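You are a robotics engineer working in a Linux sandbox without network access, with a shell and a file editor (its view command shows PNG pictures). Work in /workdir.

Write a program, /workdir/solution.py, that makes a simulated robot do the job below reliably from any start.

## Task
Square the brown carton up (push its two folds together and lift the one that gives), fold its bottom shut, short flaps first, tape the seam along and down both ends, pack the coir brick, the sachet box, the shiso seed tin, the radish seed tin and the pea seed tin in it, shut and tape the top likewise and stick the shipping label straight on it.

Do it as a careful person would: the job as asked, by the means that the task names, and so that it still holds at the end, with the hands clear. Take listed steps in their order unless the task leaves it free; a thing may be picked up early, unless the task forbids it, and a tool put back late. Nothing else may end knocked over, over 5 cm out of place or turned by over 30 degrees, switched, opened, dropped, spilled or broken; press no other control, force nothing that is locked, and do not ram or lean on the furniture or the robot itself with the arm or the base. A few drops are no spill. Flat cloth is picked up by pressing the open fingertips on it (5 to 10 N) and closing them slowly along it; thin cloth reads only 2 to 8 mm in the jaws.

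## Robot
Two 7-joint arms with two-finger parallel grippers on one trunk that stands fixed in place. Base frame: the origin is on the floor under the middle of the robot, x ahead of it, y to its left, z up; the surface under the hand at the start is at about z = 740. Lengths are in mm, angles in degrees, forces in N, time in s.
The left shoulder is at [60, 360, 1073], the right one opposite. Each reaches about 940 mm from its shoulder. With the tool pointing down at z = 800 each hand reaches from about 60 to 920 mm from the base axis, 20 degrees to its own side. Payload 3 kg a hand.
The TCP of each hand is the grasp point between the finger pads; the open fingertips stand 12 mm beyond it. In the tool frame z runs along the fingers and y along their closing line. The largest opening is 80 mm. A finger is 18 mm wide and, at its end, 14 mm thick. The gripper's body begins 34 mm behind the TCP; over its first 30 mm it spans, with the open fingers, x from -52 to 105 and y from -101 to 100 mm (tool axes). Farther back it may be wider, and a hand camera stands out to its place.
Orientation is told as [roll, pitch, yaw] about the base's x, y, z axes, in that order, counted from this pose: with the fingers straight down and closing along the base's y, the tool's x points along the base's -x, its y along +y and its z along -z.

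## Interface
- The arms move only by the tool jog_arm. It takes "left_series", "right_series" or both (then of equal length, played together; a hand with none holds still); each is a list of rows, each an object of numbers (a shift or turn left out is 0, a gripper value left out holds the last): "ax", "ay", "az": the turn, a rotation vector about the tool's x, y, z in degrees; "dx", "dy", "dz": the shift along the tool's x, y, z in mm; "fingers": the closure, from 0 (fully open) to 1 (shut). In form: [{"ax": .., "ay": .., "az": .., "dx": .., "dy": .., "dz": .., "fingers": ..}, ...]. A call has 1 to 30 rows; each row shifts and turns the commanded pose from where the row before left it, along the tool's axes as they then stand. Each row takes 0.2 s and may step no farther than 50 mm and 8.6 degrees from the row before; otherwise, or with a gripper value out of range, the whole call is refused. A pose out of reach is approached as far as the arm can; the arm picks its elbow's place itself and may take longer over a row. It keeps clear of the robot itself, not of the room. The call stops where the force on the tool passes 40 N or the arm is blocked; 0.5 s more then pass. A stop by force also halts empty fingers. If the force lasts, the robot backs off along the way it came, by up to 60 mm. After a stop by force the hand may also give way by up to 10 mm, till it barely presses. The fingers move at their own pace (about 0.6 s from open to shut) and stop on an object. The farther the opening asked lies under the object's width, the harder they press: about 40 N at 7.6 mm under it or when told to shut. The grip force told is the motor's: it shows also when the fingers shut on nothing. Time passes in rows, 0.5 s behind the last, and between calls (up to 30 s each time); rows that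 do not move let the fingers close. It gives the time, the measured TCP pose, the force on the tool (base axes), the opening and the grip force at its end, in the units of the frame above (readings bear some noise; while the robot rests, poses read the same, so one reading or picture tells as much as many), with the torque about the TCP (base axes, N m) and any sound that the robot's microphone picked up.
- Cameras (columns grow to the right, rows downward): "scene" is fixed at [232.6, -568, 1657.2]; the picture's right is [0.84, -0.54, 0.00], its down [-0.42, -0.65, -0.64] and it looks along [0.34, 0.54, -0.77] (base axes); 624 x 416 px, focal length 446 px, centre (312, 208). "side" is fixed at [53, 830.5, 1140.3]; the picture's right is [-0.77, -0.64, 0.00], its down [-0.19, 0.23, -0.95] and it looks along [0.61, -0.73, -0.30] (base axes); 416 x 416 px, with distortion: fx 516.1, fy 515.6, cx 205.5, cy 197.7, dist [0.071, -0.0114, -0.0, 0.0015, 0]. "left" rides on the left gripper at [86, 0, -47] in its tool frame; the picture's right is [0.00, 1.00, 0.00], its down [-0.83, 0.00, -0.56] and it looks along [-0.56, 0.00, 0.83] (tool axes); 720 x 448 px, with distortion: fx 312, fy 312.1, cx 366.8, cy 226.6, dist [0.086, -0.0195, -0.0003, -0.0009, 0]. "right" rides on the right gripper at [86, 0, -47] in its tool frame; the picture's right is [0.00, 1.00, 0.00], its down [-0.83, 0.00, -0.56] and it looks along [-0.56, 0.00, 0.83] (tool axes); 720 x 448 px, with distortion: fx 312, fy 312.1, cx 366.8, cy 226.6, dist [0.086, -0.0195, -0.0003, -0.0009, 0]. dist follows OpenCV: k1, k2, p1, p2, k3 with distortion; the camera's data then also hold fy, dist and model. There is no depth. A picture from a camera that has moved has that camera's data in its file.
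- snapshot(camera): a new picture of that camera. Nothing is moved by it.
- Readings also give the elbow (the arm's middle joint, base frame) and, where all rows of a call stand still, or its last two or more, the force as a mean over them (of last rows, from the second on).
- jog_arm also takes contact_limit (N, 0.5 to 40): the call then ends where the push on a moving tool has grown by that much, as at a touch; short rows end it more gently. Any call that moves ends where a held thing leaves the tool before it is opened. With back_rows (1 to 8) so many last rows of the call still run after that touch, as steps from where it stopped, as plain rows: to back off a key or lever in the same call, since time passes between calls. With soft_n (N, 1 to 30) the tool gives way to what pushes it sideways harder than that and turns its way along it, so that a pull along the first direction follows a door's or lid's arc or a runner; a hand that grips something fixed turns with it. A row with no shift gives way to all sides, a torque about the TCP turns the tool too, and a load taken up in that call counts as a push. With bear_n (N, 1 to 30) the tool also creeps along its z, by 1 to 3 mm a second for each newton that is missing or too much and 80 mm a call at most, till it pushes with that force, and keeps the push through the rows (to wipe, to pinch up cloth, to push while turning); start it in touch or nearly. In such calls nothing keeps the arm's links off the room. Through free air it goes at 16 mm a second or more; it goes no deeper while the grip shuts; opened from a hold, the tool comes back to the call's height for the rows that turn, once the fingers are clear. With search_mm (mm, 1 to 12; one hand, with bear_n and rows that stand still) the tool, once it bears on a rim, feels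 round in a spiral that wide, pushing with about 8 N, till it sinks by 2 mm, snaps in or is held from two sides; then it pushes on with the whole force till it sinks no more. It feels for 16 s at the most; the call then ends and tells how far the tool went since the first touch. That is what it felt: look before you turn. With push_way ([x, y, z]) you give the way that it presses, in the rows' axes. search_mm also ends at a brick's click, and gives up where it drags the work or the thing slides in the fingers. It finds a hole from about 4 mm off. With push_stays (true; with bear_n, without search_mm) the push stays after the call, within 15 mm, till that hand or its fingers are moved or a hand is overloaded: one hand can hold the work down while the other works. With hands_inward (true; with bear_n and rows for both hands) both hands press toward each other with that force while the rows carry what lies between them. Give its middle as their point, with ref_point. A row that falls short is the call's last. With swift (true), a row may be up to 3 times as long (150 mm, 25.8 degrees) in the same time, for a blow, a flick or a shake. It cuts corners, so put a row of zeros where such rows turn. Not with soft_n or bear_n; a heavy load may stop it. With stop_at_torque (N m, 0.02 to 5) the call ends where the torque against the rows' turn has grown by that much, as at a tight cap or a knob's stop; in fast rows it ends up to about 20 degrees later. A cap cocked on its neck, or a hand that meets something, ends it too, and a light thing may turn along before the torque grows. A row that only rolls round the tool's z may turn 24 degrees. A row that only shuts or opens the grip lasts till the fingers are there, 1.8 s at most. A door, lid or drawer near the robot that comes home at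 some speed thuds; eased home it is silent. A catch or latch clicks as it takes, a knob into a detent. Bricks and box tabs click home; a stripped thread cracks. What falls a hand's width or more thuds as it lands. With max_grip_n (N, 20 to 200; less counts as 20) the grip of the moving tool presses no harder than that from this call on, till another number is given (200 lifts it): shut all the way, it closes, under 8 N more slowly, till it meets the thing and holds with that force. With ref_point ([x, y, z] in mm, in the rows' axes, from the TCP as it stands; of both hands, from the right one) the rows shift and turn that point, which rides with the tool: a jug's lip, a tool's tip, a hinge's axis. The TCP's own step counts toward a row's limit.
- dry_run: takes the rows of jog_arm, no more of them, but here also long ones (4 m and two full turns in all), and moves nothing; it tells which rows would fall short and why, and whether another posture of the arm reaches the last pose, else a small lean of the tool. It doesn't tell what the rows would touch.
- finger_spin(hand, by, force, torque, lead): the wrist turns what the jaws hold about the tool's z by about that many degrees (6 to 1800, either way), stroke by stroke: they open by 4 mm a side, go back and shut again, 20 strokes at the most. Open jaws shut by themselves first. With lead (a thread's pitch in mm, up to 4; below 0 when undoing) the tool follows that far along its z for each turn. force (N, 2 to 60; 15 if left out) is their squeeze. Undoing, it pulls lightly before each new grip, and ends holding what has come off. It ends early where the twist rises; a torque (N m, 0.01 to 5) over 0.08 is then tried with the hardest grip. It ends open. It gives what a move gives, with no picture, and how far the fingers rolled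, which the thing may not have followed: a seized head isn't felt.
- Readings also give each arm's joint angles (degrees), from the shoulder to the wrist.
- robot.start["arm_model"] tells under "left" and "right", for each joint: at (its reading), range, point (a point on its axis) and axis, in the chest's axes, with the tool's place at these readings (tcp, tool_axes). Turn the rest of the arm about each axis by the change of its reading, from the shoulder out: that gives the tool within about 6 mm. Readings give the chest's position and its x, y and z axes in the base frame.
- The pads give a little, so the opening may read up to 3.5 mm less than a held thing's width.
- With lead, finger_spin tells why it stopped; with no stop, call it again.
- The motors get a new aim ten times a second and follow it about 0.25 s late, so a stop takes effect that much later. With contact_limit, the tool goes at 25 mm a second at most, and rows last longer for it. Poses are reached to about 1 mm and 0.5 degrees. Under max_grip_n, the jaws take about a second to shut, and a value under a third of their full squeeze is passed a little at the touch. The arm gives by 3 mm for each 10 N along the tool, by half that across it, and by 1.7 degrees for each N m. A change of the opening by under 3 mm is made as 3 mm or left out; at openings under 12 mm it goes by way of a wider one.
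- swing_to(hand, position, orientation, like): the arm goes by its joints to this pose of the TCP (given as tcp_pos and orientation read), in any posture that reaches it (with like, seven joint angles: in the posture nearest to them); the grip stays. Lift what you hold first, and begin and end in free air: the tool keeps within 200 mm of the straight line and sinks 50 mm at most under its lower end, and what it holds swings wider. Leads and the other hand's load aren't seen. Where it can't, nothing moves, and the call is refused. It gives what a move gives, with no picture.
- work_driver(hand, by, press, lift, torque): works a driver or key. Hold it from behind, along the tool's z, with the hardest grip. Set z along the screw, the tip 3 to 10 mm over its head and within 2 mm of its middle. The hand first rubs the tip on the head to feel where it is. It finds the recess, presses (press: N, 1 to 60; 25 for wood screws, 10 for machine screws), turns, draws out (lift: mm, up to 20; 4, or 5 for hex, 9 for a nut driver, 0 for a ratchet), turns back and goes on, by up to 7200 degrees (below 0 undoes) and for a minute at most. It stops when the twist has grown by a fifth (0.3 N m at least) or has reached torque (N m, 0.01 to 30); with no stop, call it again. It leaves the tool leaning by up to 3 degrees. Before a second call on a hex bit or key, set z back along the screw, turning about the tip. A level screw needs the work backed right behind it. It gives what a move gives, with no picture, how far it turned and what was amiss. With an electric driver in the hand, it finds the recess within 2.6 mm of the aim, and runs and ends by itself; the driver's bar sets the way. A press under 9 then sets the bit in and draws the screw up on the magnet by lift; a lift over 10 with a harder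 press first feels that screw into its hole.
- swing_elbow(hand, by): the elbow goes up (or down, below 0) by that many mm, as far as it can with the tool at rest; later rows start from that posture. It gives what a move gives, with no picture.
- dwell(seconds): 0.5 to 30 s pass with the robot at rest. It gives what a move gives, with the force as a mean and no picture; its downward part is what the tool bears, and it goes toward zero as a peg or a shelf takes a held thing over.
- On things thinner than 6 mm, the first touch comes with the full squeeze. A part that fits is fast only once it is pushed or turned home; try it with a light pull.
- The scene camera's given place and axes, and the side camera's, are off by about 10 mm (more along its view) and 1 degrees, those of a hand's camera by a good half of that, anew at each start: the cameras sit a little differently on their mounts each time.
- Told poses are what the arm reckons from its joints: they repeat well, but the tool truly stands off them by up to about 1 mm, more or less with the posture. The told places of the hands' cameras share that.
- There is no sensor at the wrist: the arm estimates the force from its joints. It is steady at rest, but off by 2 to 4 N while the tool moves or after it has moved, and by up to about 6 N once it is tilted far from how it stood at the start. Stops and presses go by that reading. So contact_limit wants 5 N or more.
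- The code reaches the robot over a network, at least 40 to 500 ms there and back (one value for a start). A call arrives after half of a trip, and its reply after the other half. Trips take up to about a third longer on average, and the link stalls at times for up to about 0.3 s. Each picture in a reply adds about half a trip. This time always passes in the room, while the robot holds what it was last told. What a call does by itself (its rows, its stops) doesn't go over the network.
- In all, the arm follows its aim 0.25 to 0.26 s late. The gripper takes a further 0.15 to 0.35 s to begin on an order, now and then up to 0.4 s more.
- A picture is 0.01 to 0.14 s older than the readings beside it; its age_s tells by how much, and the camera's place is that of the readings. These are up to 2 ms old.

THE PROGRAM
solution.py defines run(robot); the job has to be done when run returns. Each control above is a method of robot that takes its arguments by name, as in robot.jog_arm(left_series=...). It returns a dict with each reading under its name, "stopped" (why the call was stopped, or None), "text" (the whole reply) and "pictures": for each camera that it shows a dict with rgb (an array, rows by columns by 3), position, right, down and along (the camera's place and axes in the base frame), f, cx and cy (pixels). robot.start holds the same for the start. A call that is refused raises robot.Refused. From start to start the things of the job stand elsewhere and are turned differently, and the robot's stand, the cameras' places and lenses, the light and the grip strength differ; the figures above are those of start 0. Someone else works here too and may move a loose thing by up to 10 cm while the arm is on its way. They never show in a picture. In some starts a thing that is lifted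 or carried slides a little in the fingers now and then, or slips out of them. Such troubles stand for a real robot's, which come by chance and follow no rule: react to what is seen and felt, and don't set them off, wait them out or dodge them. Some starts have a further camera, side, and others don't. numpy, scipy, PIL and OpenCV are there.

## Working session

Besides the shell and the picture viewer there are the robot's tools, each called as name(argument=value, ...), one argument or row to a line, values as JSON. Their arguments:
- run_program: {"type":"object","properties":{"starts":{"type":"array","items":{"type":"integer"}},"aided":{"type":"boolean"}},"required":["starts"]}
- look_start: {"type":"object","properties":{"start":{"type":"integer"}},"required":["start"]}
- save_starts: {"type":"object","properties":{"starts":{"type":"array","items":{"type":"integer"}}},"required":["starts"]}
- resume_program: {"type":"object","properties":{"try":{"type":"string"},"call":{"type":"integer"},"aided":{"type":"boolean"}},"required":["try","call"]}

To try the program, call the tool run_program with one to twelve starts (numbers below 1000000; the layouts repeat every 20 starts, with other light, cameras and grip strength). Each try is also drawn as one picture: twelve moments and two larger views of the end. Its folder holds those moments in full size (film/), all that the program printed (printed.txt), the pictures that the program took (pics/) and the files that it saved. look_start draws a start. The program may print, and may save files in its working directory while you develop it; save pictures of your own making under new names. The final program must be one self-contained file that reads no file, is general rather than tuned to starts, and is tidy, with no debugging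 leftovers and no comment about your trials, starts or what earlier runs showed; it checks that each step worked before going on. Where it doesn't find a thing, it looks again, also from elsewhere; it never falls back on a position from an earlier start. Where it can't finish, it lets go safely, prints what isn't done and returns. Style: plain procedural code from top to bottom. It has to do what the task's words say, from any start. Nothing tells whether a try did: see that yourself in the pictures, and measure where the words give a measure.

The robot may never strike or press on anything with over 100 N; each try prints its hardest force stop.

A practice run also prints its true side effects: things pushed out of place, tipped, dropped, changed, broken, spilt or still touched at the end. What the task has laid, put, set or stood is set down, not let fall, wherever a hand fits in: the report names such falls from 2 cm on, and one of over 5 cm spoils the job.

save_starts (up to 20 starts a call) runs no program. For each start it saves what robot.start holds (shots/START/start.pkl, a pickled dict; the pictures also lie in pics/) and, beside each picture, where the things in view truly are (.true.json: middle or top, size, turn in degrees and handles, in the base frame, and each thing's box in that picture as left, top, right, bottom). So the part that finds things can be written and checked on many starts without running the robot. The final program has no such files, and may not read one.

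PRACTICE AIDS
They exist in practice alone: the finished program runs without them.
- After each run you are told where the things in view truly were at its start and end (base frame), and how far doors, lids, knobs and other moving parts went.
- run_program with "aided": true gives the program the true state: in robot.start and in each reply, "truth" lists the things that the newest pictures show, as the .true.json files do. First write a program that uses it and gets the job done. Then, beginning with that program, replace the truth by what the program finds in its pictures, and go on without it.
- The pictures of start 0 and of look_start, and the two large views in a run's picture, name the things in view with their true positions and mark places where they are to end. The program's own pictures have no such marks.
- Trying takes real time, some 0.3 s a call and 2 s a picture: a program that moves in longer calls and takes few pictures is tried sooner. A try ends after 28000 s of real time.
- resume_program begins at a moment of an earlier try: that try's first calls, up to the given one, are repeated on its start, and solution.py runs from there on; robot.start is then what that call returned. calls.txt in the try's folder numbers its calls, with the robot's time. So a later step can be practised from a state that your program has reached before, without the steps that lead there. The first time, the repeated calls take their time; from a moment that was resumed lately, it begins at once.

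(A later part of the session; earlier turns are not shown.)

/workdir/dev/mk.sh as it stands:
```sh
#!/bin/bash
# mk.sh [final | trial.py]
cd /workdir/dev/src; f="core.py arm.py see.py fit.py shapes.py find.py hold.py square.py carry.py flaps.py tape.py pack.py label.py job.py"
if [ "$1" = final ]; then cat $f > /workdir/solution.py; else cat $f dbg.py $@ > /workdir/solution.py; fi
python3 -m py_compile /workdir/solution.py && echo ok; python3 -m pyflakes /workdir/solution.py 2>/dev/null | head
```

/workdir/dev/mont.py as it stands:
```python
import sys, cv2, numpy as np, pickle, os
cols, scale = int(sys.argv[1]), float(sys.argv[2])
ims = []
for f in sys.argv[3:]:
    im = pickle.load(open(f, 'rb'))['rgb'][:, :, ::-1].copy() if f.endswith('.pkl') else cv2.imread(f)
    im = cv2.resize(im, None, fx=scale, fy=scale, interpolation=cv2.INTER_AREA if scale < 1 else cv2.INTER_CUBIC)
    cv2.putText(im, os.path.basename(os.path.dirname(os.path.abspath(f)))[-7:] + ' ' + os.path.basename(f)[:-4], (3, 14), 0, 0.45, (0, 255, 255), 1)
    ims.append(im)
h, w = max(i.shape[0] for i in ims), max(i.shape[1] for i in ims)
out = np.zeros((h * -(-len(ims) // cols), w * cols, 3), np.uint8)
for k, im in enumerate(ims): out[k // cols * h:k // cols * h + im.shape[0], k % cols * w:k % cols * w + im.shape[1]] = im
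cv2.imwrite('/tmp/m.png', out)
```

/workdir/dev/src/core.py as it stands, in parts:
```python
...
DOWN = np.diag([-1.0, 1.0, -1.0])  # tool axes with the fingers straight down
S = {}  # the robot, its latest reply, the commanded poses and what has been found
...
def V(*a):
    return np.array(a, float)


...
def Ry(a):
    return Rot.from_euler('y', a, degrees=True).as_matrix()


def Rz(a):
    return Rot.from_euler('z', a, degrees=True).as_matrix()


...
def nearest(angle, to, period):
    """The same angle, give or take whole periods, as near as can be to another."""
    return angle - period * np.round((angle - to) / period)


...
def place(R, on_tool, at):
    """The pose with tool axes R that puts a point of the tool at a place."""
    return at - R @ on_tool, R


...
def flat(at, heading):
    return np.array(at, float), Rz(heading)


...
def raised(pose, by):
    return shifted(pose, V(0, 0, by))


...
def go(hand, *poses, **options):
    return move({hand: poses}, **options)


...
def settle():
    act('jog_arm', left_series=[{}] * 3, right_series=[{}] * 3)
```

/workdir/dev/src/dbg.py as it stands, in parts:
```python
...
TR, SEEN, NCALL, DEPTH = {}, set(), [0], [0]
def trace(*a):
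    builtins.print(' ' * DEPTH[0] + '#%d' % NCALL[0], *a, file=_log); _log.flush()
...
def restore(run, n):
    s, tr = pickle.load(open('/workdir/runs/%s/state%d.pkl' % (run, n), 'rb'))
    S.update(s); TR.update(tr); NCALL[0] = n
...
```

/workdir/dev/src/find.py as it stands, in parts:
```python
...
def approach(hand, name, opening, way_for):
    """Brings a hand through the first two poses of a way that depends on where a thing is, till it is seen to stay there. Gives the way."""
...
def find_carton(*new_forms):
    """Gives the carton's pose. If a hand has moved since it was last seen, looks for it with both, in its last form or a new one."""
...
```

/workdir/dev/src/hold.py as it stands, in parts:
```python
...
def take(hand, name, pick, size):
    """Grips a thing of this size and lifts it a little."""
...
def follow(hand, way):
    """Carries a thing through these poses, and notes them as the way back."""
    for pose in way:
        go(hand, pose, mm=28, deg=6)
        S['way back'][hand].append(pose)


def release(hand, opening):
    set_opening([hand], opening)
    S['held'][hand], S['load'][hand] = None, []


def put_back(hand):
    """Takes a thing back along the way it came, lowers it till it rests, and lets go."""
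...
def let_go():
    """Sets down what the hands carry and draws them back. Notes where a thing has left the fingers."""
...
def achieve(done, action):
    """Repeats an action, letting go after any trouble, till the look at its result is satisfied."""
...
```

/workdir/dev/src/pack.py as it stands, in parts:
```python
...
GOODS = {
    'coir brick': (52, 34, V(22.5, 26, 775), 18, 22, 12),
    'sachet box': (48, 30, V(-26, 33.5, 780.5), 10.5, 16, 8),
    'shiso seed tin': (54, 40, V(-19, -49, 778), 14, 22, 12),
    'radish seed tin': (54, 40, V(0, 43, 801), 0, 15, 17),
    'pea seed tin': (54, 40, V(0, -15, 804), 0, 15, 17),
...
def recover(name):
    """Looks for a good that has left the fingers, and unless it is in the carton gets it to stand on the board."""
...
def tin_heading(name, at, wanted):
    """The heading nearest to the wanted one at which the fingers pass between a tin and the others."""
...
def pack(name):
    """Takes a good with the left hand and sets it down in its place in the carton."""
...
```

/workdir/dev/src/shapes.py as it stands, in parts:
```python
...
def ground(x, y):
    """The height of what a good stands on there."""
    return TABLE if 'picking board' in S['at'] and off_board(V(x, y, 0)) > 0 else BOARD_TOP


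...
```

resume_program(
  try="114_start212",
  call=842,
  aided=true,
)

```text
start 212: the program ran to its end; ended at 1539 s after 54 calls; force stops 0; side effects: none; picture: runs/116_start212/film.png
truly, at the start (base frame, mm): brown carton middle [537.0, -23.0, 742.0], turned -80.0 degrees; coir brick middle [643.0, 393.0, 763.0], turned -36.0 degrees; brown carton inside top [493.0, -31.0, 818.0], turned -80.0 degrees; sachet box middle [555.0, 283.0, 761.0], turned -43.0 degrees; shiso seed tin middle [615.0, 207.0, 766.0], turned -47.0 degrees; radish seed tin middle [672.0, 279.0, 766.0], turned -37.0 degrees; pea seed tin middle [730.0, 351.0, 766.0], turned -27.0 degrees; shipping label middle [622.0, -550.0, 815.0], turned -90.0 degrees; brown carton back wall middle [563.0, -171.0, 751.0], turned to 178.0 degrees (shut 90.0, open 0.0); brown carton back bottom flap middle [475.0, -186.0, 751.0], turned to 0.0 degrees (shut 90.0, open 0.0); picking board middle [635.0, 309.0, 743.0], turned -39.0 degrees; brown carton right wall middle [569.0, -206.0, 744.0], turned to 2.0 degrees (shut 90.0, open 0.0); brown carton back top flap middle [650.0, -156.0, 751.0], turned to 0.0 degrees (shut 90.0, open 0.0); brown carton right bottom flap middle [485.0, -220.0, 744.0], turned to -0.0 degrees (shut 90.0, open 0.0); brown carton front bottom flap middle [449.0, -39.0, 742.0], turned to 0.0 degrees (shut 90.0, open 0.0); brown carton left wall middle [531.0, 11.0, 748.0], turned to 2.0 degrees (shut 90.0, open 0.0)
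truly, at the end (base frame, mm): brown carton middle [483.0, -154.0, 792.0], turned 131.0 degrees; coir brick middle [506.0, -100.0, 763.0], turned -49.0 degrees; brown carton inside top [541.0, -103.0, 748.0], turned 131.0 degrees; sachet box middle [537.0, -149.0, 762.0], turned -49.0 degrees; shiso seed tin middle [591.0, -88.0, 766.0], turned -106.0 degrees; radish seed tin middle [510.0, -132.0, 798.0], turned -35.0 degrees; pea seed tin middle [549.0, -96.0, 803.0], turned -37.0 degrees; shipping label middle [622.0, -550.0, 815.0], turned -90.0 degrees; brown carton back top flap middle [624.0, -28.0, 858.0], turned to -66.6 degrees (shut 90.0, open 0.0); brown carton front top flap middle [456.0, -177.0, 857.0], turned to -68.1 degrees (shut 90.0, open 0.0); brown carton back wall middle [597.0, -51.0, 792.0], turned to 91.0 degrees (shut 90.0, open 0.0); brown carton left top flap middle [638.0, -214.0, 850.0], turned to -72.7 degrees (shut 90.0, open 0.0); brown carton right top flap middle [442.0, 9.0, 850.0], turned to -73.6 degrees (shut 90.0, open 0.0); brown carton right wall middle [467.0, -18.0, 792.0], turned to 89.0 degrees (shut 90.0, open 0.0); brown carton left wall middle [613.0, -187.0, 792.0], turned to 89.0 degrees (shut 90.0, open 0.0); brown carton back bottom flap middle [568.0, -76.0, 742.0], turned to 90.0 degrees (shut 90.0, open 0.0)
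truly, parts that move: brown carton back wall turns from 90 (shut) to 0 (open) degrees: 178 at the start, 91 to 178 on the way, 91 at the end; brown carton back bottom flap turns from 90 (shut) to 0 (open) degrees: 0 at the start, 0 to 90 on the way, 90 at the end; brown carton right wall turns from 90 (shut) to 0 (open) degrees: 2 at the start, 2 to 89 on the way, 89 at the end; brown carton back top flap turns from 90 (shut) to 0 (open) degrees: 0 at the start, -66.6 to 0 on the way, -66.6 at the end; brown carton right bottom flap turns from 90 (shut) to 0 (open) degrees: -0 at the start, -0 to 89.8 on the way, 89.7 at the end; brown carton front bottom flap turns from 90 (shut) to 0 (open) degrees: 0 at the start, 0 to 0 on the way, 0 at the end; brown carton left wall turns from 90 (shut) to 0 (open) degrees: 2 at the start, 2 to 89 on the way, 89 at the end; brown carton front top flap turns from 90 (shut) to 0 (open) degrees: -68.1 at the start, -68.1 to -68.1 on the way, -68.1 at the end
```

```bash
cd /workdir/runs; d=$(ls -d 116_*); cut -c1-230 $d/log.txt | head -70
```

```text
#842 recover pea seed tin t=1452
 #843 MOVED pea seed tin [563.0, 81.0, 767.0] -38.0 -> [654.0, 342.0, 766.0] -39.0 0
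 #845 ['left hand out of reach, approached as far as the arm can: row 6 (row 6: the arm is stretched; short by 36.0 mm and 0.0 degrees)']
 #845 TROUBLE a hand fell short of its aim [('recover', 1428), ('ready', 375), ('get_ready', 371), ('move', 179)] L [ 502.2 -223.6 1021.4] [-1.2  1.1  0.7] R [ 520.  -333.9 1074.2] [0.2 2.5 0.5]
#846 let_go t=1459
 #847 ['left hand out of reach, approached as far as the arm can: row 1 (row 1: the arm is stretched; short by 9.0 mm and 0.0 degrees)']
#848 recover pea seed tin t=1461
 #852 in carton False [('coir', [26.0, 24.0, 763.0], 5), ('sach', [-31.0, 34.0, 762.0], 8), ('shis', [-22.0, -47.0, 766.0], 6), ('radi', [-1.0, 43.0, 798.0], 5)]
 #865 stray upright [654.7 344.    6.3] q 1.58 true {'centre': [654.0, 342.0, 766.0], 'yaw': -39.0, 'tilt': 0} local [-261.3  380.     0. ]
#865 pack pea seed tin t=1486
 #872 carton upright [ 540.9 -103.   -48.8   -0.7  -67.   -67.4  -73.4  -70.2] true [483.0, -154.0, 792.0] 131.0/90 baT=-67 frT=-68 leT=-73 riT=-74
 #877 found pea seed tin q 1.11 [654.9 342.2   6.3] err [0.9 0.2 0. ]
 #882 close look green q 1.11 [-0.   0.1 -0.5]
 #890 ["stopped in row 13 (left hand): the force on the tool changed by as much as was asked; the commanded pose now lies on the row's line, as far along as the tool go"]
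 #896 in carton True [('coir', [26.0, 24.0, 763.0], 5), ('sach', [-32.0, 34.0, 762.0], 8), ('shis', [-22.0, -47.0, 766.0], 6), ('radi', [-1.0, 42.0, 798.0], 5), ('pea ', [-0.0, -11.0, 803.0], 9)]
#896 END t=1538 cpu 6
```

```bash
cd /workdir/dev; cat > src/t1.py <<'E'
def drop(name, wall, along, z, turn, tilt, push):
    size, height, slot, lean, pitch, bite = GOODS[name]
    box = find_carton()
    def way_for(good):
        heading = tin_heading(name, good, -40) if 'tin' in name else nearest(good[2] + 90, -40, 180)
        pick = place(Rz(heading) @ DOWN, V(0, 0, 12), V(*good[:2], ground(*good[:2]) + height - 14))
        out, side, half = (V(0, 1, 0), V(1, 0, 0), 78.5) if wall == 'long' else (V(-1, 0, 0), V(0, 1, 0), 113.75)
        h = np.degrees(np.arctan2(*(box[1] @ -out)[1::-1]))
        at = box[0] + box[1] @ (out * (half + 130) + side * along) + V(0, 0, z)
        R = Rz(h + turn) @ Ry(tilt) @ DOWN
        return [raised(pick, 170), raised(pick, 110), pick, raised(pick, 150), (at + V(0, 0, 930 - z), R), (at, R), (at - box[1] @ out * push, R)]
    pick, *way = approach('left', name, size + 18, way_for)[2:]
    take('left', name, pick, size)
    follow('left', way[:-1]); go('left', way[-1], mm=8)
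    release('left', 80); settle()
    go('left', way[-2]); go('left', way[-3])
    S['at'][name][:2] = way[-1][0][:2]; S['astray'].add(name)
def trial():
    restore('112_start212', 496); NCALL[0] = 496
    S['free place'] = S['at']['coir brick'].copy(); S['seen at'] = None
    T = {'coir brick': [('long', -60, 770, 0, -25, 75), ('long', -80, 800, 50, 0, 40), ('end', 20, 800, 80, 0, 60)],
         'sachet box': [('end', 40, 770, 10, -25, 80), ('long', -40, 790, -75, 0, 70)],
         'shiso seed tin': [('long', -50, 775, 0, -25, 95), ('end', 60, 850, 0, -28, 60), ('long', -110, 900, 30, -40, 50)],
         'radish seed tin': [('end', 0, 775, 0, -25, 95), ('long', -20, 860, 0, -50, 50)]}
    for name in T:
        for t in T[name]:
            trace('DROP', name, t)
            try:
                drop(name, *t)
            except Trouble: let_go()
            for k in range(3):
                try: recover(name); break
                except Trouble: let_go()
            if name in S['packed']: break
        achieve(lambda: name in S['packed'], lambda: pack(name))
E
./mk.sh t1.py
```

```text
ok
```

resume_program(
  try="112_start212",
  call=496,
  aided=true,
)

```text
start 212: the program ran to its end; ended at 2443 s after 995 calls; force stops 0; side effects: kit radish was dropped, not set down; radish seed tin was let fall 9 cm into its place; picture: runs/117_start212/film.png
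truly, at the start (base frame, mm): brown carton middle [537.0, -23.0, 742.0], turned -80.0 degrees; coir brick middle [643.0, 393.0, 763.0], turned -36.0 degrees; brown carton inside top [493.0, -31.0, 818.0], turned -80.0 degrees; sachet box middle [555.0, 283.0, 761.0], turned -43.0 degrees; shiso seed tin middle [615.0, 207.0, 766.0], turned -47.0 degrees; radish seed tin middle [672.0, 279.0, 766.0], turned -37.0 degrees; pea seed tin middle [730.0, 351.0, 766.0], turned -27.0 degrees; shipping label middle [622.0, -550.0, 815.0], turned -90.0 degrees; brown carton back wall middle [563.0, -171.0, 751.0], turned to 178.0 degrees (shut 90.0, open 0.0); brown carton back bottom flap middle [475.0, -186.0, 751.0], turned to 0.0 degrees (shut 90.0, open 0.0); picking board middle [635.0, 309.0, 743.0], turned -39.0 degrees; brown carton right wall middle [569.0, -206.0, 744.0], turned to 2.0 degrees (shut 90.0, open 0.0); brown carton back top flap middle [650.0, -156.0, 751.0], turned to 0.0 degrees (shut 90.0, open 0.0); brown carton right bottom flap middle [485.0, -220.0, 744.0], turned to -0.0 degrees (shut 90.0, open 0.0); brown carton front bottom flap middle [449.0, -39.0, 742.0], turned to 0.0 degrees (shut 90.0, open 0.0); brown carton left wall middle [531.0, 11.0, 748.0], turned to 2.0 degrees (shut 90.0, open 0.0)
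truly, at the end (base frame, mm): brown carton middle [440.0, -307.0, 793.0], turned 133.0 degrees; coir brick middle [557.0, -12.0, 757.0], turned -52.0 degrees; brown carton inside top [495.0, -254.0, 748.0], turned 133.0 degrees; sachet box middle [491.0, -293.0, 761.0], turned -44.0 degrees; shiso seed tin middle [543.0, -235.0, 766.0], turned -179.0 degrees; radish seed tin middle [562.0, -161.0, 760.0], turned -129.0 degrees; pea seed tin middle [730.0, 351.0, 766.0], turned -27.0 degrees; shipping label middle [622.0, -550.0, 815.0], turned -90.0 degrees; brown carton back top flap middle [574.0, -176.0, 860.0], turned to -62.8 degrees (shut 90.0, open 0.0); brown carton front top flap middle [414.0, -331.0, 858.0], turned to -67.5 degrees (shut 90.0, open 0.0); brown carton left top flap middle [597.0, -360.0, 851.0], turned to -72.2 degrees (shut 90.0, open 0.0); brown carton back wall middle [550.0, -199.0, 792.0], turned to 91.0 degrees (shut 90.0, open 0.0); brown carton right top flap middle [394.0, -147.0, 856.0], turned to -63.4 degrees (shut 90.0, open 0.0); brown carton left wall middle [572.0, -334.0, 793.0], turned to 89.0 degrees (shut 90.0, open 0.0); red tape gun middle [585.0, -377.0, 769.0], turned 5.0 degrees; brown carton right wall middle [418.0, -172.0, 793.0], turned to 89.0 degrees (shut 90.0, open 0.0)
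truly, parts that move: brown carton back wall turns from 90 (shut) to 0 (open) degrees: 178 at the start, 45 to 178 on the way, 91 at the end; brown carton back bottom flap turns from 90 (shut) to 0 (open) degrees: 0 at the start, -88.8 to 90.3 on the way, 89.9 at the end; brown carton right wall turns from 90 (shut) to 0 (open) degrees: 2 at the start, 2 to 135 on the way, 89 at the end; brown carton back top flap turns from 90 (shut) to 0 (open) degrees: 0 at the start, -116.8 to 1.5 on the way, -62.8 at the end; brown carton right bottom flap turns from 90 (shut) to 0 (open) degrees: -0 at the start, -0 to 150.4 on the way, 89.7 at the end; brown carton front bottom flap turns from 90 (shut) to 0 (open) degrees: 0 at the start, -88 to 90.3 on the way, 90 at the end; brown carton left wall turns from 90 (shut) to 0 (open) degrees: 2 at the start, 2 to 135 on the way, 89 at the end; brown carton left top flap turns from 90 (shut) to 0 (open) degrees: 0 at the start, -126.6 to 0 on the way, -72.2 at the end
```

```bash
cd /workdir/runs; d=$(ls -d 117_*); grep -vE "found|close look|MOVED (coir|sachet|shiso|radish)|in carton False" $d/log.txt | cut -c1-200 | head -130
```

```text
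#496 DROP coir brick ('long', -60, 770, 0, -25, 75)
#502 carton upright [ 545.6 -105.   -49.7   -0.7  -66.6  -67.4  -73.4  -70.3] true [486.0, -155.0, 792.0] 130.0/90 baT=-67 frT=-68 leT=-73 riT=-74
#522 recover coir brick t=914
 #526 in carton True []
#526 DROP sachet box ('end', 40, 770, 10, -25, 80)
#533 carton upright [ 541.1 -108.8  -48.6   -0.8  -61.5  -67.4  -73.1  -70. ] true [483.0, -160.0, 792.0] 131.0/90 baT=-62 frT=-68 leT=-73 riT=-74
#552 MOVED brown carton [483.0, -160.0, 792.0] 131.0 -> [503.0, -189.0, 792.0] 130.0 90
#556 recover sachet box t=965
 #573 stray upright [ 466.4   39.6 -128.2] q 0.24 true {'centre': [465.0, 40.0, 755.0], 'yaw': -129.0, 'tilt': 0} local [-160.8   42.     0. ]
 #573 fetch sachet box t=990
  #580 carton upright [ 562.5 -139.6  -50.2   -0.6  -61.9  -67.6  -69.1  -70.9] true [503.0, -189.0, 792.0] 129.0/90 baT=-62 frT=-68 leT=-73 riT=-70
  #580 grip (np.float64(-38.23014269499021), -26) clear 15
  #580 grip (np.float64(54.61608797020939), -26) clear 18
 #609 stray upright [646.1 393.4 -35.1] q 0.72 true {'centre': [645.0, 393.0, 761.0], 'yaw': -35.0, 'tilt': 0} local [-355.6  405.7    0. ]
#609 DROP sachet box ('long', -40, 790, -75, 0, 70)
#616 carton upright [ 562.3 -139.2  -50.2   -0.9  -61.7  -67.7  -68.9  -71.1] true [503.0, -189.0, 792.0] 129.0/90 baT=-62 frT=-68 leT=-73 riT=-70
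#633 MOVED brown carton [499.0, -197.0, 797.0] 130.0 -> [450.0, -240.0, 793.0] 131.0 90
#636 MOVED brown carton [450.0, -240.0, 794.0] 131.0 -> [479.0, -215.0, 854.0] 131.0 116
#637 MOVED brown carton [479.0, -215.0, 854.0] 131.0 -> [447.0, -243.0, 792.0] 131.0 90
#637 recover sachet box t=1098
 #642 tight left -99/13
 #653 ['left hand out of reach, approached as far as the arm can: row 9 (row 9: the arm is stretched; short by 6.0 mm and 6.0 degrees)']
 #654 stray upright [670.9   1.5  54.4] q 0.57 true {'centre': [669.0, 1.0, 755.0], 'yaw': -126.0, 'tilt': 0} local [-38.6 173.4   0. ]
 #654 fetch sachet box t=1127
  #661 carton upright [ 504.2 -191.4  -49.    -0.7  -66.1  -67.4  -68.6  -71.4] true [447.0, -243.0, 792.0] 131.0/90 baT=-66 frT=-68 leB=90 leT=-72 riT=-70
  #661 grip (np.float64(-35.62902127177037), 26) clear 13
  #661 grip (np.float64(-125.38391202979061), 26) clear 18
  #661 tight left -99/13
  #663 ['left hand out of reach, approached as far as the arm can: row 3 (row 3: the arm is stretched; short by 5.0 mm and 0.0 degrees)']
  #663 TROUBLE a hand fell short of its aim [('fetch', 1398), ('ready', 375), ('get_ready', 371), ('move', 179)] L [688.3  52.5 969.4] [-1.1  2.9 -0.7] R [ 542.3 -369.2 1075. ] [ 0.3  1.4 -1.3]
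#664 let_go t=1149
 #665 ['left hand out of reach, approached as far as the arm can: row 1 (row 1: the arm is stretched; short by 10.0 mm and 0.0 degrees)']
 #666 ['left hand out of reach, approached as far as the arm can: row 2 (row 2: the arm is stretched; short by 9.0 mm and 0.0 degrees)']
#666 recover sachet box t=1151
 #671 tight left -99/13
 #682 ['left hand out of reach, approached as far as the arm can: row 10 (row 10: the arm is stretched; short by 7.0 mm and 7.0 degrees)']
 #683 stray upright [671.    1.3  54.3] q 0.54 true {'centre': [669.0, 1.0, 755.0], 'yaw': -126.0, 'tilt': 0} local [-36.2 252.3   0. ]
 #683 fetch sachet box t=1176
  #692 carton upright [ 505.2 -191.7  -49.    -1.   -66.6  -67.   -69.3  -71. ] true [447.0, -243.0, 792.0] 131.0/90 baT=-66 frT=-68 leT=-72 riT=-70
  #692 grip (np.float64(-35.6927623829686), 26) clear 13
  #692 grip (np.float64(-125.38391202979061), 26) clear 18
  #692 tight left -99/13
  #694 ['left hand out of reach, approached as far as the arm can: row 3 (row 3: the arm is stretched; short by 7.0 mm and 0.0 degrees)']
  #694 TROUBLE a hand fell short of its aim [('fetch', 1398), ('ready', 375), ('get_ready', 371), ('move', 179)] L [685.8  52.7 967.4] [0.  1.7 0.9] R [ 484.2 -421.4 1075. ] [0.1 0.8 0.1]
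#695 let_go t=1194
 #696 ['left hand out of reach, approached as far as the arm can: row 1 (row 1: the arm is stretched; short by 10.0 mm and 0.0 degrees)']
 #697 ['left hand out of reach, approached as far as the arm can: row 2 (row 2: the arm is stretched; short by 9.0 mm and 0.0 degrees)']
#697 recover sachet box t=1197
 #702 tight left -99/13
 #713 ['left hand out of reach, approached as far as the arm can: row 10 (row 10: the arm is stretched; short by 7.0 mm and 7.0 degrees)']
 #714 stray upright [671.1   1.4  54.3] q 0.52 true {'centre': [669.0, 1.0, 755.0], 'yaw': -126.0, 'tilt': 0} local [-37.1 251.9   0. ]
 #714 fetch sachet box t=1222
  #721 carton upright [ 504.9 -191.7  -49.    -1.   -66.5  -66.9  -68.9  -71. ] true [447.0, -243.0, 792.0] 131.0/90 baT=-66 frT=-68 leT=-72 riT=-70
  #721 grip (np.float64(-35.68554811307765), 26) clear 13
  #721 grip (np.float64(-125.38391202979061), 26) clear 18
  #721 tight left -99/13
  #723 ['left hand out of reach, approached as far as the arm can: row 3 (row 3: the arm is stretched; short by 8.0 mm and 0.0 degrees)']
  #723 TROUBLE a hand fell short of its aim [('fetch', 1398), ('ready', 375), ('get_ready', 371), ('move', 179)] L [687.3  54.1 971.4] [-0.8  2.1  1. ] R [ 485.2 -421.7 1075. ] [-0.9  1.7  0.1]
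#724 let_go t=1238
 #725 ['left hand out of reach, approached as far as the arm can: row 1 (row 1: the arm is stretched; short by 10.0 mm and 0.0 degrees)']
 #726 ['left hand out of reach, approached as far as the arm can: row 2 (row 2: the arm is stretched; short by 14.0 mm and 0.0 degrees)']
#726 pack sachet box t=1240
 #735 carton upright [ 504.7 -191.6  -49.    -1.   -66.5  -66.8  -68.9  -71.3] true [447.0, -243.0, 792.0] 131.0/90 baT=-66 frT=-68 leT=-72 riT=-70
 #745 TROUBLE the sachet box has been moved [('pack', 1468), ('take', 818), ('reach_round', 805)] L [673.3  -1.  818.5] [-0.1  0.4  1.1] R [ 484.9 -421.7 1075. ] [-0.2  1.1  0. ]
#746 let_go t=1264
#748 pack sachet box t=1269
 #755 carton upright [ 504.7 -191.3  -49.    -1.   -66.4  -67.1  -68.6  -71.6] true [447.0, -243.0, 792.0] 131.0/90 baT=-66 frT=-68 leT=-72 riT=-70
 #786 in carton True [('sach', [-26.0, 35.0, 761.0], 6)]
#786 DROP shiso seed tin ('long', -50, 775, 0, -25, 95)
#793 carton upright [ 501.9 -194.2  -49.    -1.   -66.6  -66.8  -68.9  -71.1] true [444.0, -245.0, 792.0] 131.0/90 baT=-66 frT=-68 leT=-72 riT=-70
#805 ['stopped in row 3 (left hand): the held thing left the tool; the commanded pose is now the measured one']
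#805 let_go t=1354
 #809 ["stopped in row 4 (left hand): the force on the tool changed by as much as was asked; the commanded pose now lies on the row's line, as far along as the tool got"]
#811 recover shiso seed tin t=1364
 #828 stray upright [616.1 207.3  -0.5] q 1.75 true {'centre': [614.0, 207.0, 766.0], 'yaw': -50.0, 'tilt': 0} local [-227.8  349.7    0. ]
#828 DROP shiso seed tin ('end', 60, 850, 0, -28, 60)
#835 carton upright [ 502.3 -194.3  -49.    -1.   -66.5  -66.9  -69.3  -70.9] true [444.0, -245.0, 792.0] 131.0/90 baT=-66 frT=-68 leT=-72 riT=-70
#858 recover shiso seed tin t=1436
 #888 TROUBLE the shiso seed tin has fallen out of sight [('look_for_stray', 1367)] L [645.5 309.4 968.7] [-2.1  1.9  1.2] R [ 481.9 -424.2 1075. ] [-0.6  1.4  0.3]
#889 let_go t=1484
#891 recover shiso seed tin t=1491
 #910 stray upright [456.1 -47.4   0.8] q 1.13 true {'centre': [455.0, -47.0, 760.0], 'yaw': -60.0, 'tilt': 0} local [-141.1   61.5    0. ]
 #910 fetch shiso seed tin t=1518
  #919 carton upright [ 502.3 -194.2  -49.1   -1.   -66.4  -66.8  -61.2  -71.4] true [444.0, -245.0, 792.0] 131.0/90 baT=-66 frT=-68 leT=-72 riT=-63
  #919 grip (-90, -26) clear -10
  #919 grip (-75, -26) clear 31
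  #924 MOVED brown carton [444.0, -245.0, 792.0] 131.0 -> [456.0, -283.0, 792.0] 131.0 90
  #925 ["stopped in row 13 (left hand): the force on the tool changed by as much as was asked; the commanded pose now lies on the row's line, as far along as the tool go"]
  #925 TROUBLE the fingers did not pass round the shiso seed tin [('fetch', 1402)] L [456.2 -46.1 772.3] [-0.1  1.3  1.1] R [ 482.3 -424.3 1075. ] [ 0.7  1.2 -0.7]
#926 let_go t=1545
#928 recover shiso seed tin t=1550
 #947 stray upright [456.2 -47.3   1.8] q 1.67 true {'centre': [455.0, -47.0, 760.0], 'yaw': -60.0, 'tilt': 0} local [-141.3   61.3    0. ]
 #947 fetch shiso seed tin t=1577
  #954 carton upright [ 513.1 -232.7  -48.    -0.9  -66.6  -67.1  -72.6  -71.5] true [456.0, -285.0, 792.0] 132.0/90 baT=-66 frT=-68 leB=90 leT=-72 riT=-74
  #954 grip (-90, -26) clear 18
  #954 grip (-75, -26) clear 31
 #985 stray upright [647.1 392.6 -35.9] q 1.66 true {'centre': [645.0, 392.0, 766.0], 'yaw': -45.0, 'tilt': 0} local [-375.2  517.9    0. ]
#985 DROP shiso seed tin ('long', -110, 900, 30, -40, 50)
#992 carton upright [ 510.5 -234.7  -45.4   -0.9  -66.2  -66.5  -73.   -71.1] true [456.0, -289.0, 792.0] 134.0/90 baT=-66 frT=-68 leT=-72 riT=-74
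#1009 MOVED brown carton [456.0, -289.0, 792.0] 134.0 -> [447.0, -302.0, 793.0] 136.0 90
#1013 recover shiso seed tin t=1687
 #1020 tight left -99/13
 #1031 ['left hand out of reach, approached as far as the arm can: row 10 (row 10: the arm is stretched; short by 5.0 mm and 5.0 degrees)']
 #1032 stray upright [476.2 -86.3 -35.2] q 1.45 true {'centre': [475.0, -86.0, 760.0], 'yaw': -124.0, 'tilt': 0} local [-129.8   79.9    0. ]
 #1032 fetch shiso seed tin t=1715
  #1041 carton upright [ 499.3 -246.2  -43.8   -1.   -67.   -66.6  -72.8  -71. ] true [446.0, -302.0, 792.0] 136.0/90 baT=-67 frT=-68 leT=-72 riT=-74
  #1041 grip (-90, -26) clear -1
  #1041 grip (-75, -26) clear 31
  #1046 ["stopped in row 11 (left hand): the force on the tool changed by as much as was asked; the commanded pose now lies on the row's line, as far along as the tool go"]
  #1046 TROUBLE the fingers did not pass round the shiso seed tin [('fetch', 1402)] L [475.8 -81.2 783.2] [-0.8  0.  -1.3] R [ 490.5 -464.7 1075. ] [-0.5  1.9  0.4]
#1047 let_go t=1740
#1049 recover shiso seed tin t=1745
 #1070 stray upright [476.  -86.  -35.1] q 1.71 true {'centre': [475.0, -86.0, 760.0], 'yaw': -124.0, 'tilt': 0} local [-127.7   99.6    0. ]
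 #1070 fetch shiso seed tin t=1775
  #1077 carton upright [ 493.7 -253.7  -46.6   -1.1  -58.9  -66.6  -61.1  -71.5] true [439.0, -307.0, 792.0] 133.0/90 baT=-59 frT=-68 leT=-72 riT=-63
  #1077 grip (-75, -26) clear -4
  #1077 grip (-75, -26) clear 31
 #1109 stray upright [646.9 393.5 -34.8] q 1.74 true {'centre': [645.0, 393.0, 766.0], 'yaw': -124.0, 'tilt': 0} local [-365.4  555.7    0. ]
#1109 pack shiso seed tin t=1842
 #1116 carton upright [ 493.8 -253.5  -46.6   -1.1  -58.9  -66.5  -61.2  -71.5] true [439.0, -307.0, 792.0] 133.0/90 baT=-59 frT=-68 leT=-72 riT=-63
 #1140 in carton True [('sach', [-26.0, 30.0, 761.0], 6), ('shis', [-21.0, -48.0, 766.0], 5)]
#1140 DROP radish seed tin ('end', 0, 775, 0, -25, 95)
#1147 carton upright [ 495.2 -252.7  -46.4   -1.1  -59.2  -66.1  -61.4  -71.5] true [440.0, -307.0, 793.0] 133.0/90 baT=-59 frT=-68 leT=-72 riT=-63
#1159 ['stopped in row 3 (left hand): the held thing left the tool; the commanded pose is now the measured one']
#1159 let_go t=1922
 #1163 ["stopped in row 4 (left hand): the force on the tool changed by as much as was asked; the commanded pose now lies on the row's line, as far along as the tool got"]
#1165 recover radish seed tin t=1933
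 #1185 stray upright [676.3 282.5   1.1] q 1.62 true {'centre': [674.0, 282.0, 766.0], 'yaw': -35.0, 'tilt': 0} local [-262.7  500.2    0. ]
#1185 DROP radish seed tin ('long', -20, 860, 0, -50, 50)
#1194 carton upright [ 495.2 -252.9  -46.4   -1.1  -59.5  -66.   -61.5  -71.4] true [440.0, -307.0, 793.0] 133.0/90 baT=-59 frT=-68 leT=-72 riT=-63
```

```bash
cd /workdir/runs; d=$(ls -d 117_*); grep -vE "found|close look|MOVED (coir|sachet|shiso|radish)|in carton False" $d/log.txt | cut -c1-170 | tail -n +131 | head -40; ls $d | grep -E "^p(052|08[5-9]|09[01]|12[0-9])" | tr '\n' ' '
```

```text
#1216 recover radish seed tin t=2012
 #1224 tight left -99/13
 #1235 ['left hand out of reach, approached as far as the arm can: row 6 (row 6: the arm is stretched; short by 7.0 mm and 7.0 degrees)']
 #1249 TROUBLE the radish seed tin has fallen out of sight [('look_for_stray', 1367)] L [645.5 309.4 968.7] [-2.8  1.  -0.3] R [ 475.2 -482.7 1075. ] [-0.3  0.6 -0.9]
#1250 let_go t=2068
#1252 recover radish seed tin t=2074
 #1259 tight left -99/13
 #1270 ['left hand out of reach, approached as far as the arm can: row 5 (row 5: the arm is stretched; short by 3.0 mm and 3.0 degrees)']
 #1284 TROUBLE the radish seed tin has fallen out of sight [('look_for_stray', 1367)] L [645.5 309.4 968.7] [-2.3  1.   1.1] R [ 475.  -482.9 1075.3] [0.1 0.1 0.6]
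#1285 let_go t=2124
#1287 recover radish seed tin t=2130
 #1294 tight left -99/13
 #1305 ['left hand out of reach, approached as far as the arm can: row 6 (row 6: the arm is stretched; short by 7.0 mm and 7.0 degrees)']
 #1319 TROUBLE the radish seed tin has fallen out of sight [('look_for_stray', 1367)] L [645.5 309.4 968.7] [-1.6  1.1  0.1] R [ 475.1 -482.9 1075.5] [ 0.1 -0.1  0.6]
#1320 let_go t=2182
#1322 pack radish seed tin t=2188
 #1331 carton upright [ 495.4 -252.7  -46.4   -1.1  -59.2  -66.2  -61.5  -71.8] true [440.0, -307.0, 793.0] 133.0/90 baT=-59 frT=-68 leT=-72 riT=-63
 #1373 tight left -99/13
 #1374 ['left hand out of reach, approached as far as the arm can: row 10 (row 10: the arm is stretched; short by 3.0 mm and 4.0 degrees)']
 #1374 TROUBLE a hand fell short of its aim [('find', 675), ('ready', 375), ('get_ready', 370), ('prepare', 361)] L [ 616.8   -1.4 1030.4] [-1.1  2.1  0.4] R [ 475.2 -482
#1375 let_go t=2268
 #1376 ['left hand out of reach, approached as far as the arm can: row 1 (row 1: the arm is stretched; short by 12.0 mm and 0.0 degrees)']
#1377 pack radish seed tin t=2270
 #1387 carton upright [ 495.3 -253.   -46.4   -1.1  -61.1  -66.   -61.4  -71.1] true [440.0, -307.0, 793.0] 133.0/90 baT=-61 frT=-68 leT=-72 riT=-63
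 #1411 tight left -99/13
 #1412 ['left hand out of reach, approached as far as the arm can: row 10 (row 10: the arm is stretched; short by 4.0 mm and 4.0 degrees)']
 #1412 TROUBLE a hand fell short of its aim [('find', 675), ('ready', 375), ('get_ready', 370), ('prepare', 361)] L [ 616.7   -1.3 1029.3] [-2.8  0.8  1.2] R [ 475.4 -482
#1413 let_go t=2324
 #1414 ['left hand out of reach, approached as far as the arm can: row 1 (row 1: the arm is stretched; short by 11.0 mm and 0.0 degrees)']
#1415 pack radish seed tin t=2326
 #1425 carton upright [ 495.2 -252.8  -46.4   -1.1  -61.6  -66.   -61.5  -71.3] true [440.0, -307.0, 793.0] 133.0/90 baT=-61 frT=-68 leT=-72 riT=-63
 #1449 tight left -99/13
 #1450 ['left hand out of reach, approached as far as the arm can: row 10 (row 10: the arm is stretched; short by 4.0 mm and 4.0 degrees)']
 #1450 TROUBLE a hand fell short of its aim [('find', 675), ('ready', 375), ('get_ready', 370), ('prepare', 361)] L [ 616.4   -1.6 1029.9] [-2.9  1.6 -0.1] R [ 475.3 -483
#1451 let_go t=2384
 #1452 ['left hand out of reach, approached as far as the arm can: row 1 (row 1: the arm is stretched; short by 10.0 mm and 0.0 degrees)']
#1453 pack radish seed tin t=2386
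 #1463 carton upright [ 495.2 -252.9  -46.4   -1.1  -63.   -65.8  -61.5  -71.3] true [440.0, -307.0, 793.0] 133.0/90 baT=-63 frT=-68 leT=-72 riT=-63
 #1487 tight left -99/13
 #1488 ['left hand out of reach, approached as far as the arm can: row 10 (row 10: the arm is stretched; short by 4.0 mm and 4.0 degrees)']
p0526l_recover.pkl p0862l_recover.pkl p0867l_look_round.pkl p0869l_look_round.pkl p0871l_look_round.pkl p0873l_look_round.pkl p0875l_look_round.pkl p0880l_look_round.pkl p0882l_look_round.pkl p0884l_look_round.pkl p0886l_look_round.pkl p0888l_look_round.pkl p0889s_recover.pkl p0895l_recover.pkl p0902l_look_round.pkl p0904l_look_round.pkl p0906l_look_round.pkl p0908l_look_round.pkl p0910l_look_round.pkl p0918l_find_carton.pkl p0919r_find_carton.pkl p1201l_approach.pkl p1204l_reach_round.pkl p1223l_recover.pkl p1228l_look_round.pkl p1230l_look_round.pkl p1232l_look_round.pkl p1234l_look_round.pkl p1236l_look_round.pkl p1241l_look_round.pkl p1243l_look_round.pkl p1245l_look_round.pkl p1247l_look_round.pkl p1249l_look_round.pkl p1250s_recover.pkl p1258l_recover.pkl p1263l_look_round.pkl p1265l_look_round.pkl p1267l_look_round.pkl p1269l_look_round.pkl p1271l_look_round.pkl p1276l_look_round.pkl p1278l_look_round.pkl p1280l_look_round.pkl p1282l_look_round.pkl p1284l_look_round.pkl p1285s_recover.pkl p1293l_recover.pkl p1298l_look_round.pkl 
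```

```bash
cd /workdir/runs/117_start212; python3 ../../dev/mont.py 4 0.55 p0526l* p0862l* p086[79]l* p087[135]l* p1223l* p1228l* p123[0246]l* p124[135]l*
```

```text
(no output)
```

View /tmp/m.png

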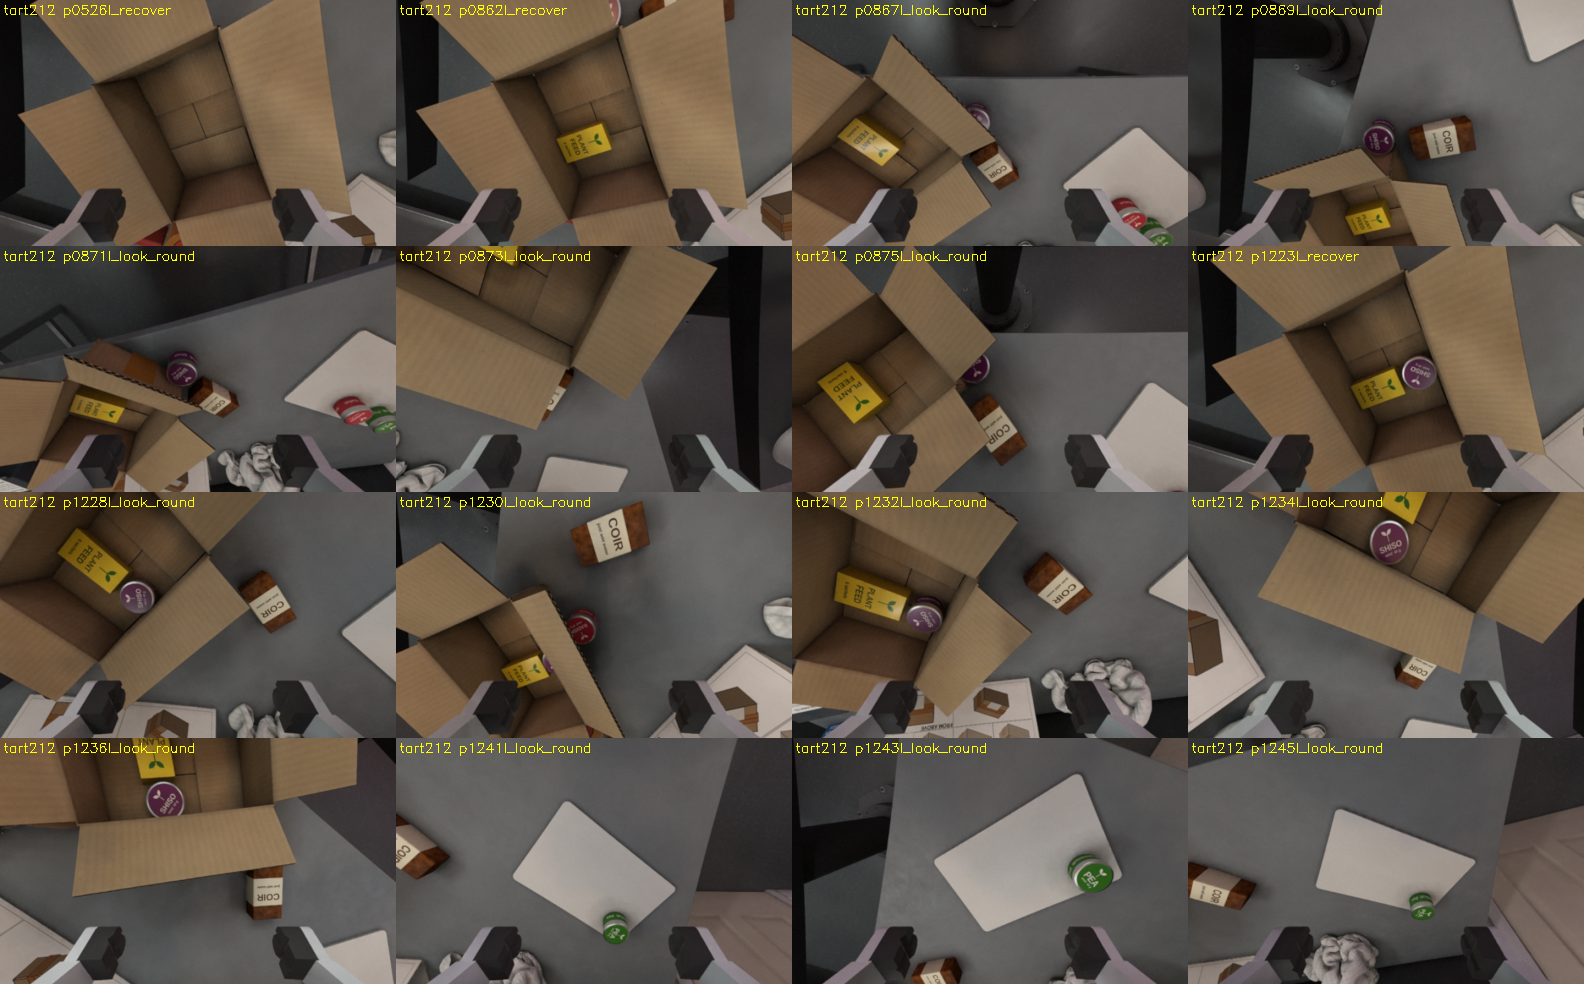

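```bash
cd /workdir/dev; cat > src/t1.py <<'E'
def trial():
    restore('112_start212', 605); NCALL[0] = 605
    name = 'pea seed tin'
    real = follow
    def there_and_back(hand, way):
        t0 = S['reply']['clock']
        over = way[-1]
        try:
            go(hand, way[0], over, mm=48); S['way back'][hand] += way
            trace('over after %.1f' % (S['reply']['clock'] - t0))
            go('left', *[raised(over, -60), over] * 4, mm=20)
        except Trouble:
            trace('SLIP after %.1f s' % (S['reply']['clock'] - t0), 'from', S['way back'][hand][0][0], 'at', S[hand][0]); S['robot'].snapshot(camera='left'); trace(TR[name]['centre'], TR[name]['tilt']); S['slipped'] = 1; raise
        put_back(hand); S['astray'].discard(name)
        raise Done()
    globals()['follow'] = there_and_back
    globals()['find_carton'] = lambda *a: flat(S['centre'], S['heading'])
    globals()['make_sure_of_carton'] = lambda: None
    S['free place'] = V(643, 393, -36)
    for k in range(40):
        try:
            if name in S['astray']:
                globals()['follow'] = real
                recover(name)
                if name in S['packed']: return
                globals()['follow'] = there_and_back
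            pack(name)
        except Done: pass
        except Trouble: let_go()
class Done(Exception): pass
E
./mk.sh t1.py
```

```text
ok
```

resume_program(
  try="112_start212",
  call=605,
  aided=true,
)

```text
start 212: the program ran to its end; ended at 2610 s after 843 calls; force stops 0; side effects: kit pea was dropped, not set down; pea seed tin was let fall 5 cm into its place; picture: runs/118_start212/film.png
truly, at the start (base frame, mm): brown carton middle [537.0, -23.0, 742.0], turned -80.0 degrees; coir brick middle [643.0, 393.0, 763.0], turned -36.0 degrees; brown carton inside top [493.0, -31.0, 818.0], turned -80.0 degrees; sachet box middle [555.0, 283.0, 761.0], turned -43.0 degrees; shiso seed tin middle [615.0, 207.0, 766.0], turned -47.0 degrees; radish seed tin middle [672.0, 279.0, 766.0], turned -37.0 degrees; pea seed tin middle [730.0, 351.0, 766.0], turned -27.0 degrees; shipping label middle [622.0, -550.0, 815.0], turned -90.0 degrees; brown carton back wall middle [563.0, -171.0, 751.0], turned to 178.0 degrees (shut 90.0, open 0.0); brown carton back bottom flap middle [475.0, -186.0, 751.0], turned to 0.0 degrees (shut 90.0, open 0.0); picking board middle [635.0, 309.0, 743.0], turned -39.0 degrees; brown carton right wall middle [569.0, -206.0, 744.0], turned to 2.0 degrees (shut 90.0, open 0.0); brown carton back top flap middle [650.0, -156.0, 751.0], turned to 0.0 degrees (shut 90.0, open 0.0); brown carton right bottom flap middle [485.0, -220.0, 744.0], turned to -0.0 degrees (shut 90.0, open 0.0); brown carton front bottom flap middle [449.0, -39.0, 742.0], turned to 0.0 degrees (shut 90.0, open 0.0); brown carton left wall middle [531.0, 11.0, 748.0], turned to 2.0 degrees (shut 90.0, open 0.0)
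truly, at the end (base frame, mm): brown carton middle [483.0, -154.0, 792.0], turned 131.0 degrees; coir brick middle [506.0, -100.0, 763.0], turned -49.0 degrees; brown carton inside top [541.0, -103.0, 748.0], turned 131.0 degrees; sachet box middle [537.0, -149.0, 762.0], turned -49.0 degrees; shiso seed tin middle [591.0, -88.0, 766.0], turned -107.0 degrees; radish seed tin middle [510.0, -132.0, 798.0], turned -34.0 degrees; pea seed tin middle [645.0, 392.0, 766.0], turned 92.0 degrees; shipping label middle [622.0, -550.0, 815.0], turned -90.0 degrees; picking board middle [635.0, 309.0, 743.0], turned -39.0 degrees; brown carton front top flap middle [456.0, -177.0, 857.0], turned to -68.1 degrees (shut 90.0, open 0.0); brown carton left top flap middle [638.0, -214.0, 850.0], turned to -72.7 degrees (shut 90.0, open 0.0); red tape gun middle [583.0, -375.0, 769.0], turned 5.0 degrees; brown carton left wall middle [613.0, -187.0, 792.0], turned to 89.0 degrees (shut 90.0, open 0.0); brown carton left bottom flap middle [588.0, -158.0, 745.0], turned to 89.8 degrees (shut 90.0, open 0.0); brown carton back top flap middle [624.0, -28.0, 858.0], turned to -66.6 degrees (shut 90.0, open 0.0); label feeder middle [655.0, -550.0, 777.0], turned -90.0 degrees
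truly, parts that move: brown carton back wall turns from 90 (shut) to 0 (open) degrees: 178 at the start, 91 to 178 on the way, 91 at the end; brown carton back bottom flap turns from 90 (shut) to 0 (open) degrees: 0 at the start, 0 to 90 on the way, 90 at the end; brown carton right wall turns from 90 (shut) to 0 (open) degrees: 2 at the start, 2 to 89 on the way, 89 at the end; brown carton back top flap turns from 90 (shut) to 0 (open) degrees: 0 at the start, -66.6 to 0 on the way, -66.6 at the end; brown carton right bottom flap turns from 90 (shut) to 0 (open) degrees: -0 at the start, -0 to -0 on the way, -0 at the end; brown carton front bottom flap turns from 90 (shut) to 0 (open) degrees: 0 at the start, 0 to 0 on the way, 0 at the end; brown carton left wall turns from 90 (shut) to 0 (open) degrees: 2 at the start, 2 to 89 on the way, 89 at the end; brown carton front top flap turns from 90 (shut) to 0 (open) degrees: -68.1 at the start, -68.1 to -68.1 on the way, -68.1 at the end
```

```bash
cd /workdir/runs; d=$(ls -d 118_*); grep -c "pack pea" $d/log.txt; grep -vE "found|close look|pack pea|over after" $d/log.txt | cut -c1-200 | head -60; grep "over after" $d/log.txt | head -2
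```

```text
40
 #612 MOVED pea seed tin [730.0, 351.0, 766.0] -27.0 -> [680.0, 349.0, 766.0] -31.0 0
 #614 TROUBLE the pea seed tin has been moved [('pack', 1468), ('take', 818), ('reach_round', 805)] L [732.9 353.3 825.6] [-0.7  0.6  1.3] R [ 520.5 -333.6 1075. ] [-0.4  0.9  0.7]
#615 let_go t=1064
 #637 ['stopped in row 4 (left hand): the held thing left the tool; the commanded pose is now the measured one']
 #637 SLIP after 1.9 s from [653.4 350.5 780.6] at [647.9 325.2 933.5]
 #638 [655.0, 344.0, 766.0] 0
 #638 TROUBLE stopped in row 4 (left hand): the held thing left the tool; the commanded pose is now the measured one [('pack', 1470), ('there_and_back', 1746), ('go', 189), ('move', 182)] L [647.9 325
#639 let_go t=1097
#642 recover pea seed tin t=1101
 #646 in carton False [('coir', [26.0, 24.0, 763.0], 5), ('sach', [-31.0, 34.0, 762.0], 8), ('shis', [-22.0, -47.0, 766.0], 6), ('radi', [-1.0, 43.0, 798.0], 5)]
 #659 stray upright [656.8 344.6   0. ] q 1.72 true {'centre': [655.0, 344.0, 766.0], 'yaw': -33.0, 'tilt': 0} local [-260.3  382.1    0. ]
 #961 ["stopped in row 6 (left hand): the force on the tool changed by as much as was asked; the commanded pose now lies on the row's line, as far along as the tool got"]
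 #1129 ['heard: thud', 'stopped in row 6 (left hand): the held thing left the tool; the commanded pose is now the measured one']
 #1129 SLIP after 2.0 s from [697.  300.6 780.6] at [661.6 201.  939.6]
 #1130 [694.0, 277.0, 766.0] 0
 #1130 TROUBLE stopped in row 6 (left hand): the held thing left the tool; the commanded pose is now the measured one [('pack', 1470), ('there_and_back', 1746), ('go', 189), ('move', 182)] L [661.6 20
#1131 let_go t=2027
#1134 recover pea seed tin t=2031
 #1138 in carton False [('coir', [26.0, 24.0, 763.0], 5), ('sach', [-31.0, 34.0, 762.0], 8), ('shis', [-22.0, -47.0, 766.0], 6), ('radi', [-1.0, 43.0, 798.0], 5)]
 #1153 stray upright [695.6 277.9  -5. ] q 1.44 true {'centre': [694.0, 277.0, 766.0], 'yaw': -42.0, 'tilt': 0} local [-184.6  367.3    0. ]
 #1170 ["stopped in row 6 (left hand): the force on the tool changed by as much as was asked; the commanded pose now lies on the row's line, as far along as the tool got"]
 #1281 ['stopped in row 4 (left hand): the held thing left the tool; the commanded pose is now the measured one']
 #1281 SLIP after 1.8 s from [698.6 272.1 780.6] at [697.2 260.2 932.3]
 #1282 [766.0, 167.0, 760.0] 180
 #1282 TROUBLE stopped in row 4 (left hand): the held thing left the tool; the commanded pose is now the measured one [('pack', 1470), ('there_and_back', 1746), ('go', 189), ('move', 182)] L [697.2 26
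#1283 let_go t=2297
#1286 recover pea seed tin t=2302
 #1290 in carton False [('coir', [26.0, 24.0, 763.0], 5), ('sach', [-31.0, 34.0, 762.0], 8), ('shis', [-22.0, -47.0, 766.0], 6), ('radi', [-1.0, 43.0, 798.0], 5)]
 #1305 stray upturned [767.3 167.7  -4.7] q 0.97 true {'centre': [766.0, 167.0, 760.0], 'yaw': 92.0, 'tilt': 180} local [-54.5 348.5   0. ]
 #1305 fetch pea seed tin t=2330
  #1305 grip (-60, 0) clear 86
  #1305 grip (-60, 0) clear 191
 #1334 stray upturned [643.9 393.1 -37.3] q 1.03 true {'centre': [643.0, 393.0, 766.0], 'yaw': 92.0, 'tilt': 180} local [-305.3  404.3    0. ]
#1448 END t=2610 cpu 24
 #673 over after 3.3
 #692 over after 3.3
```

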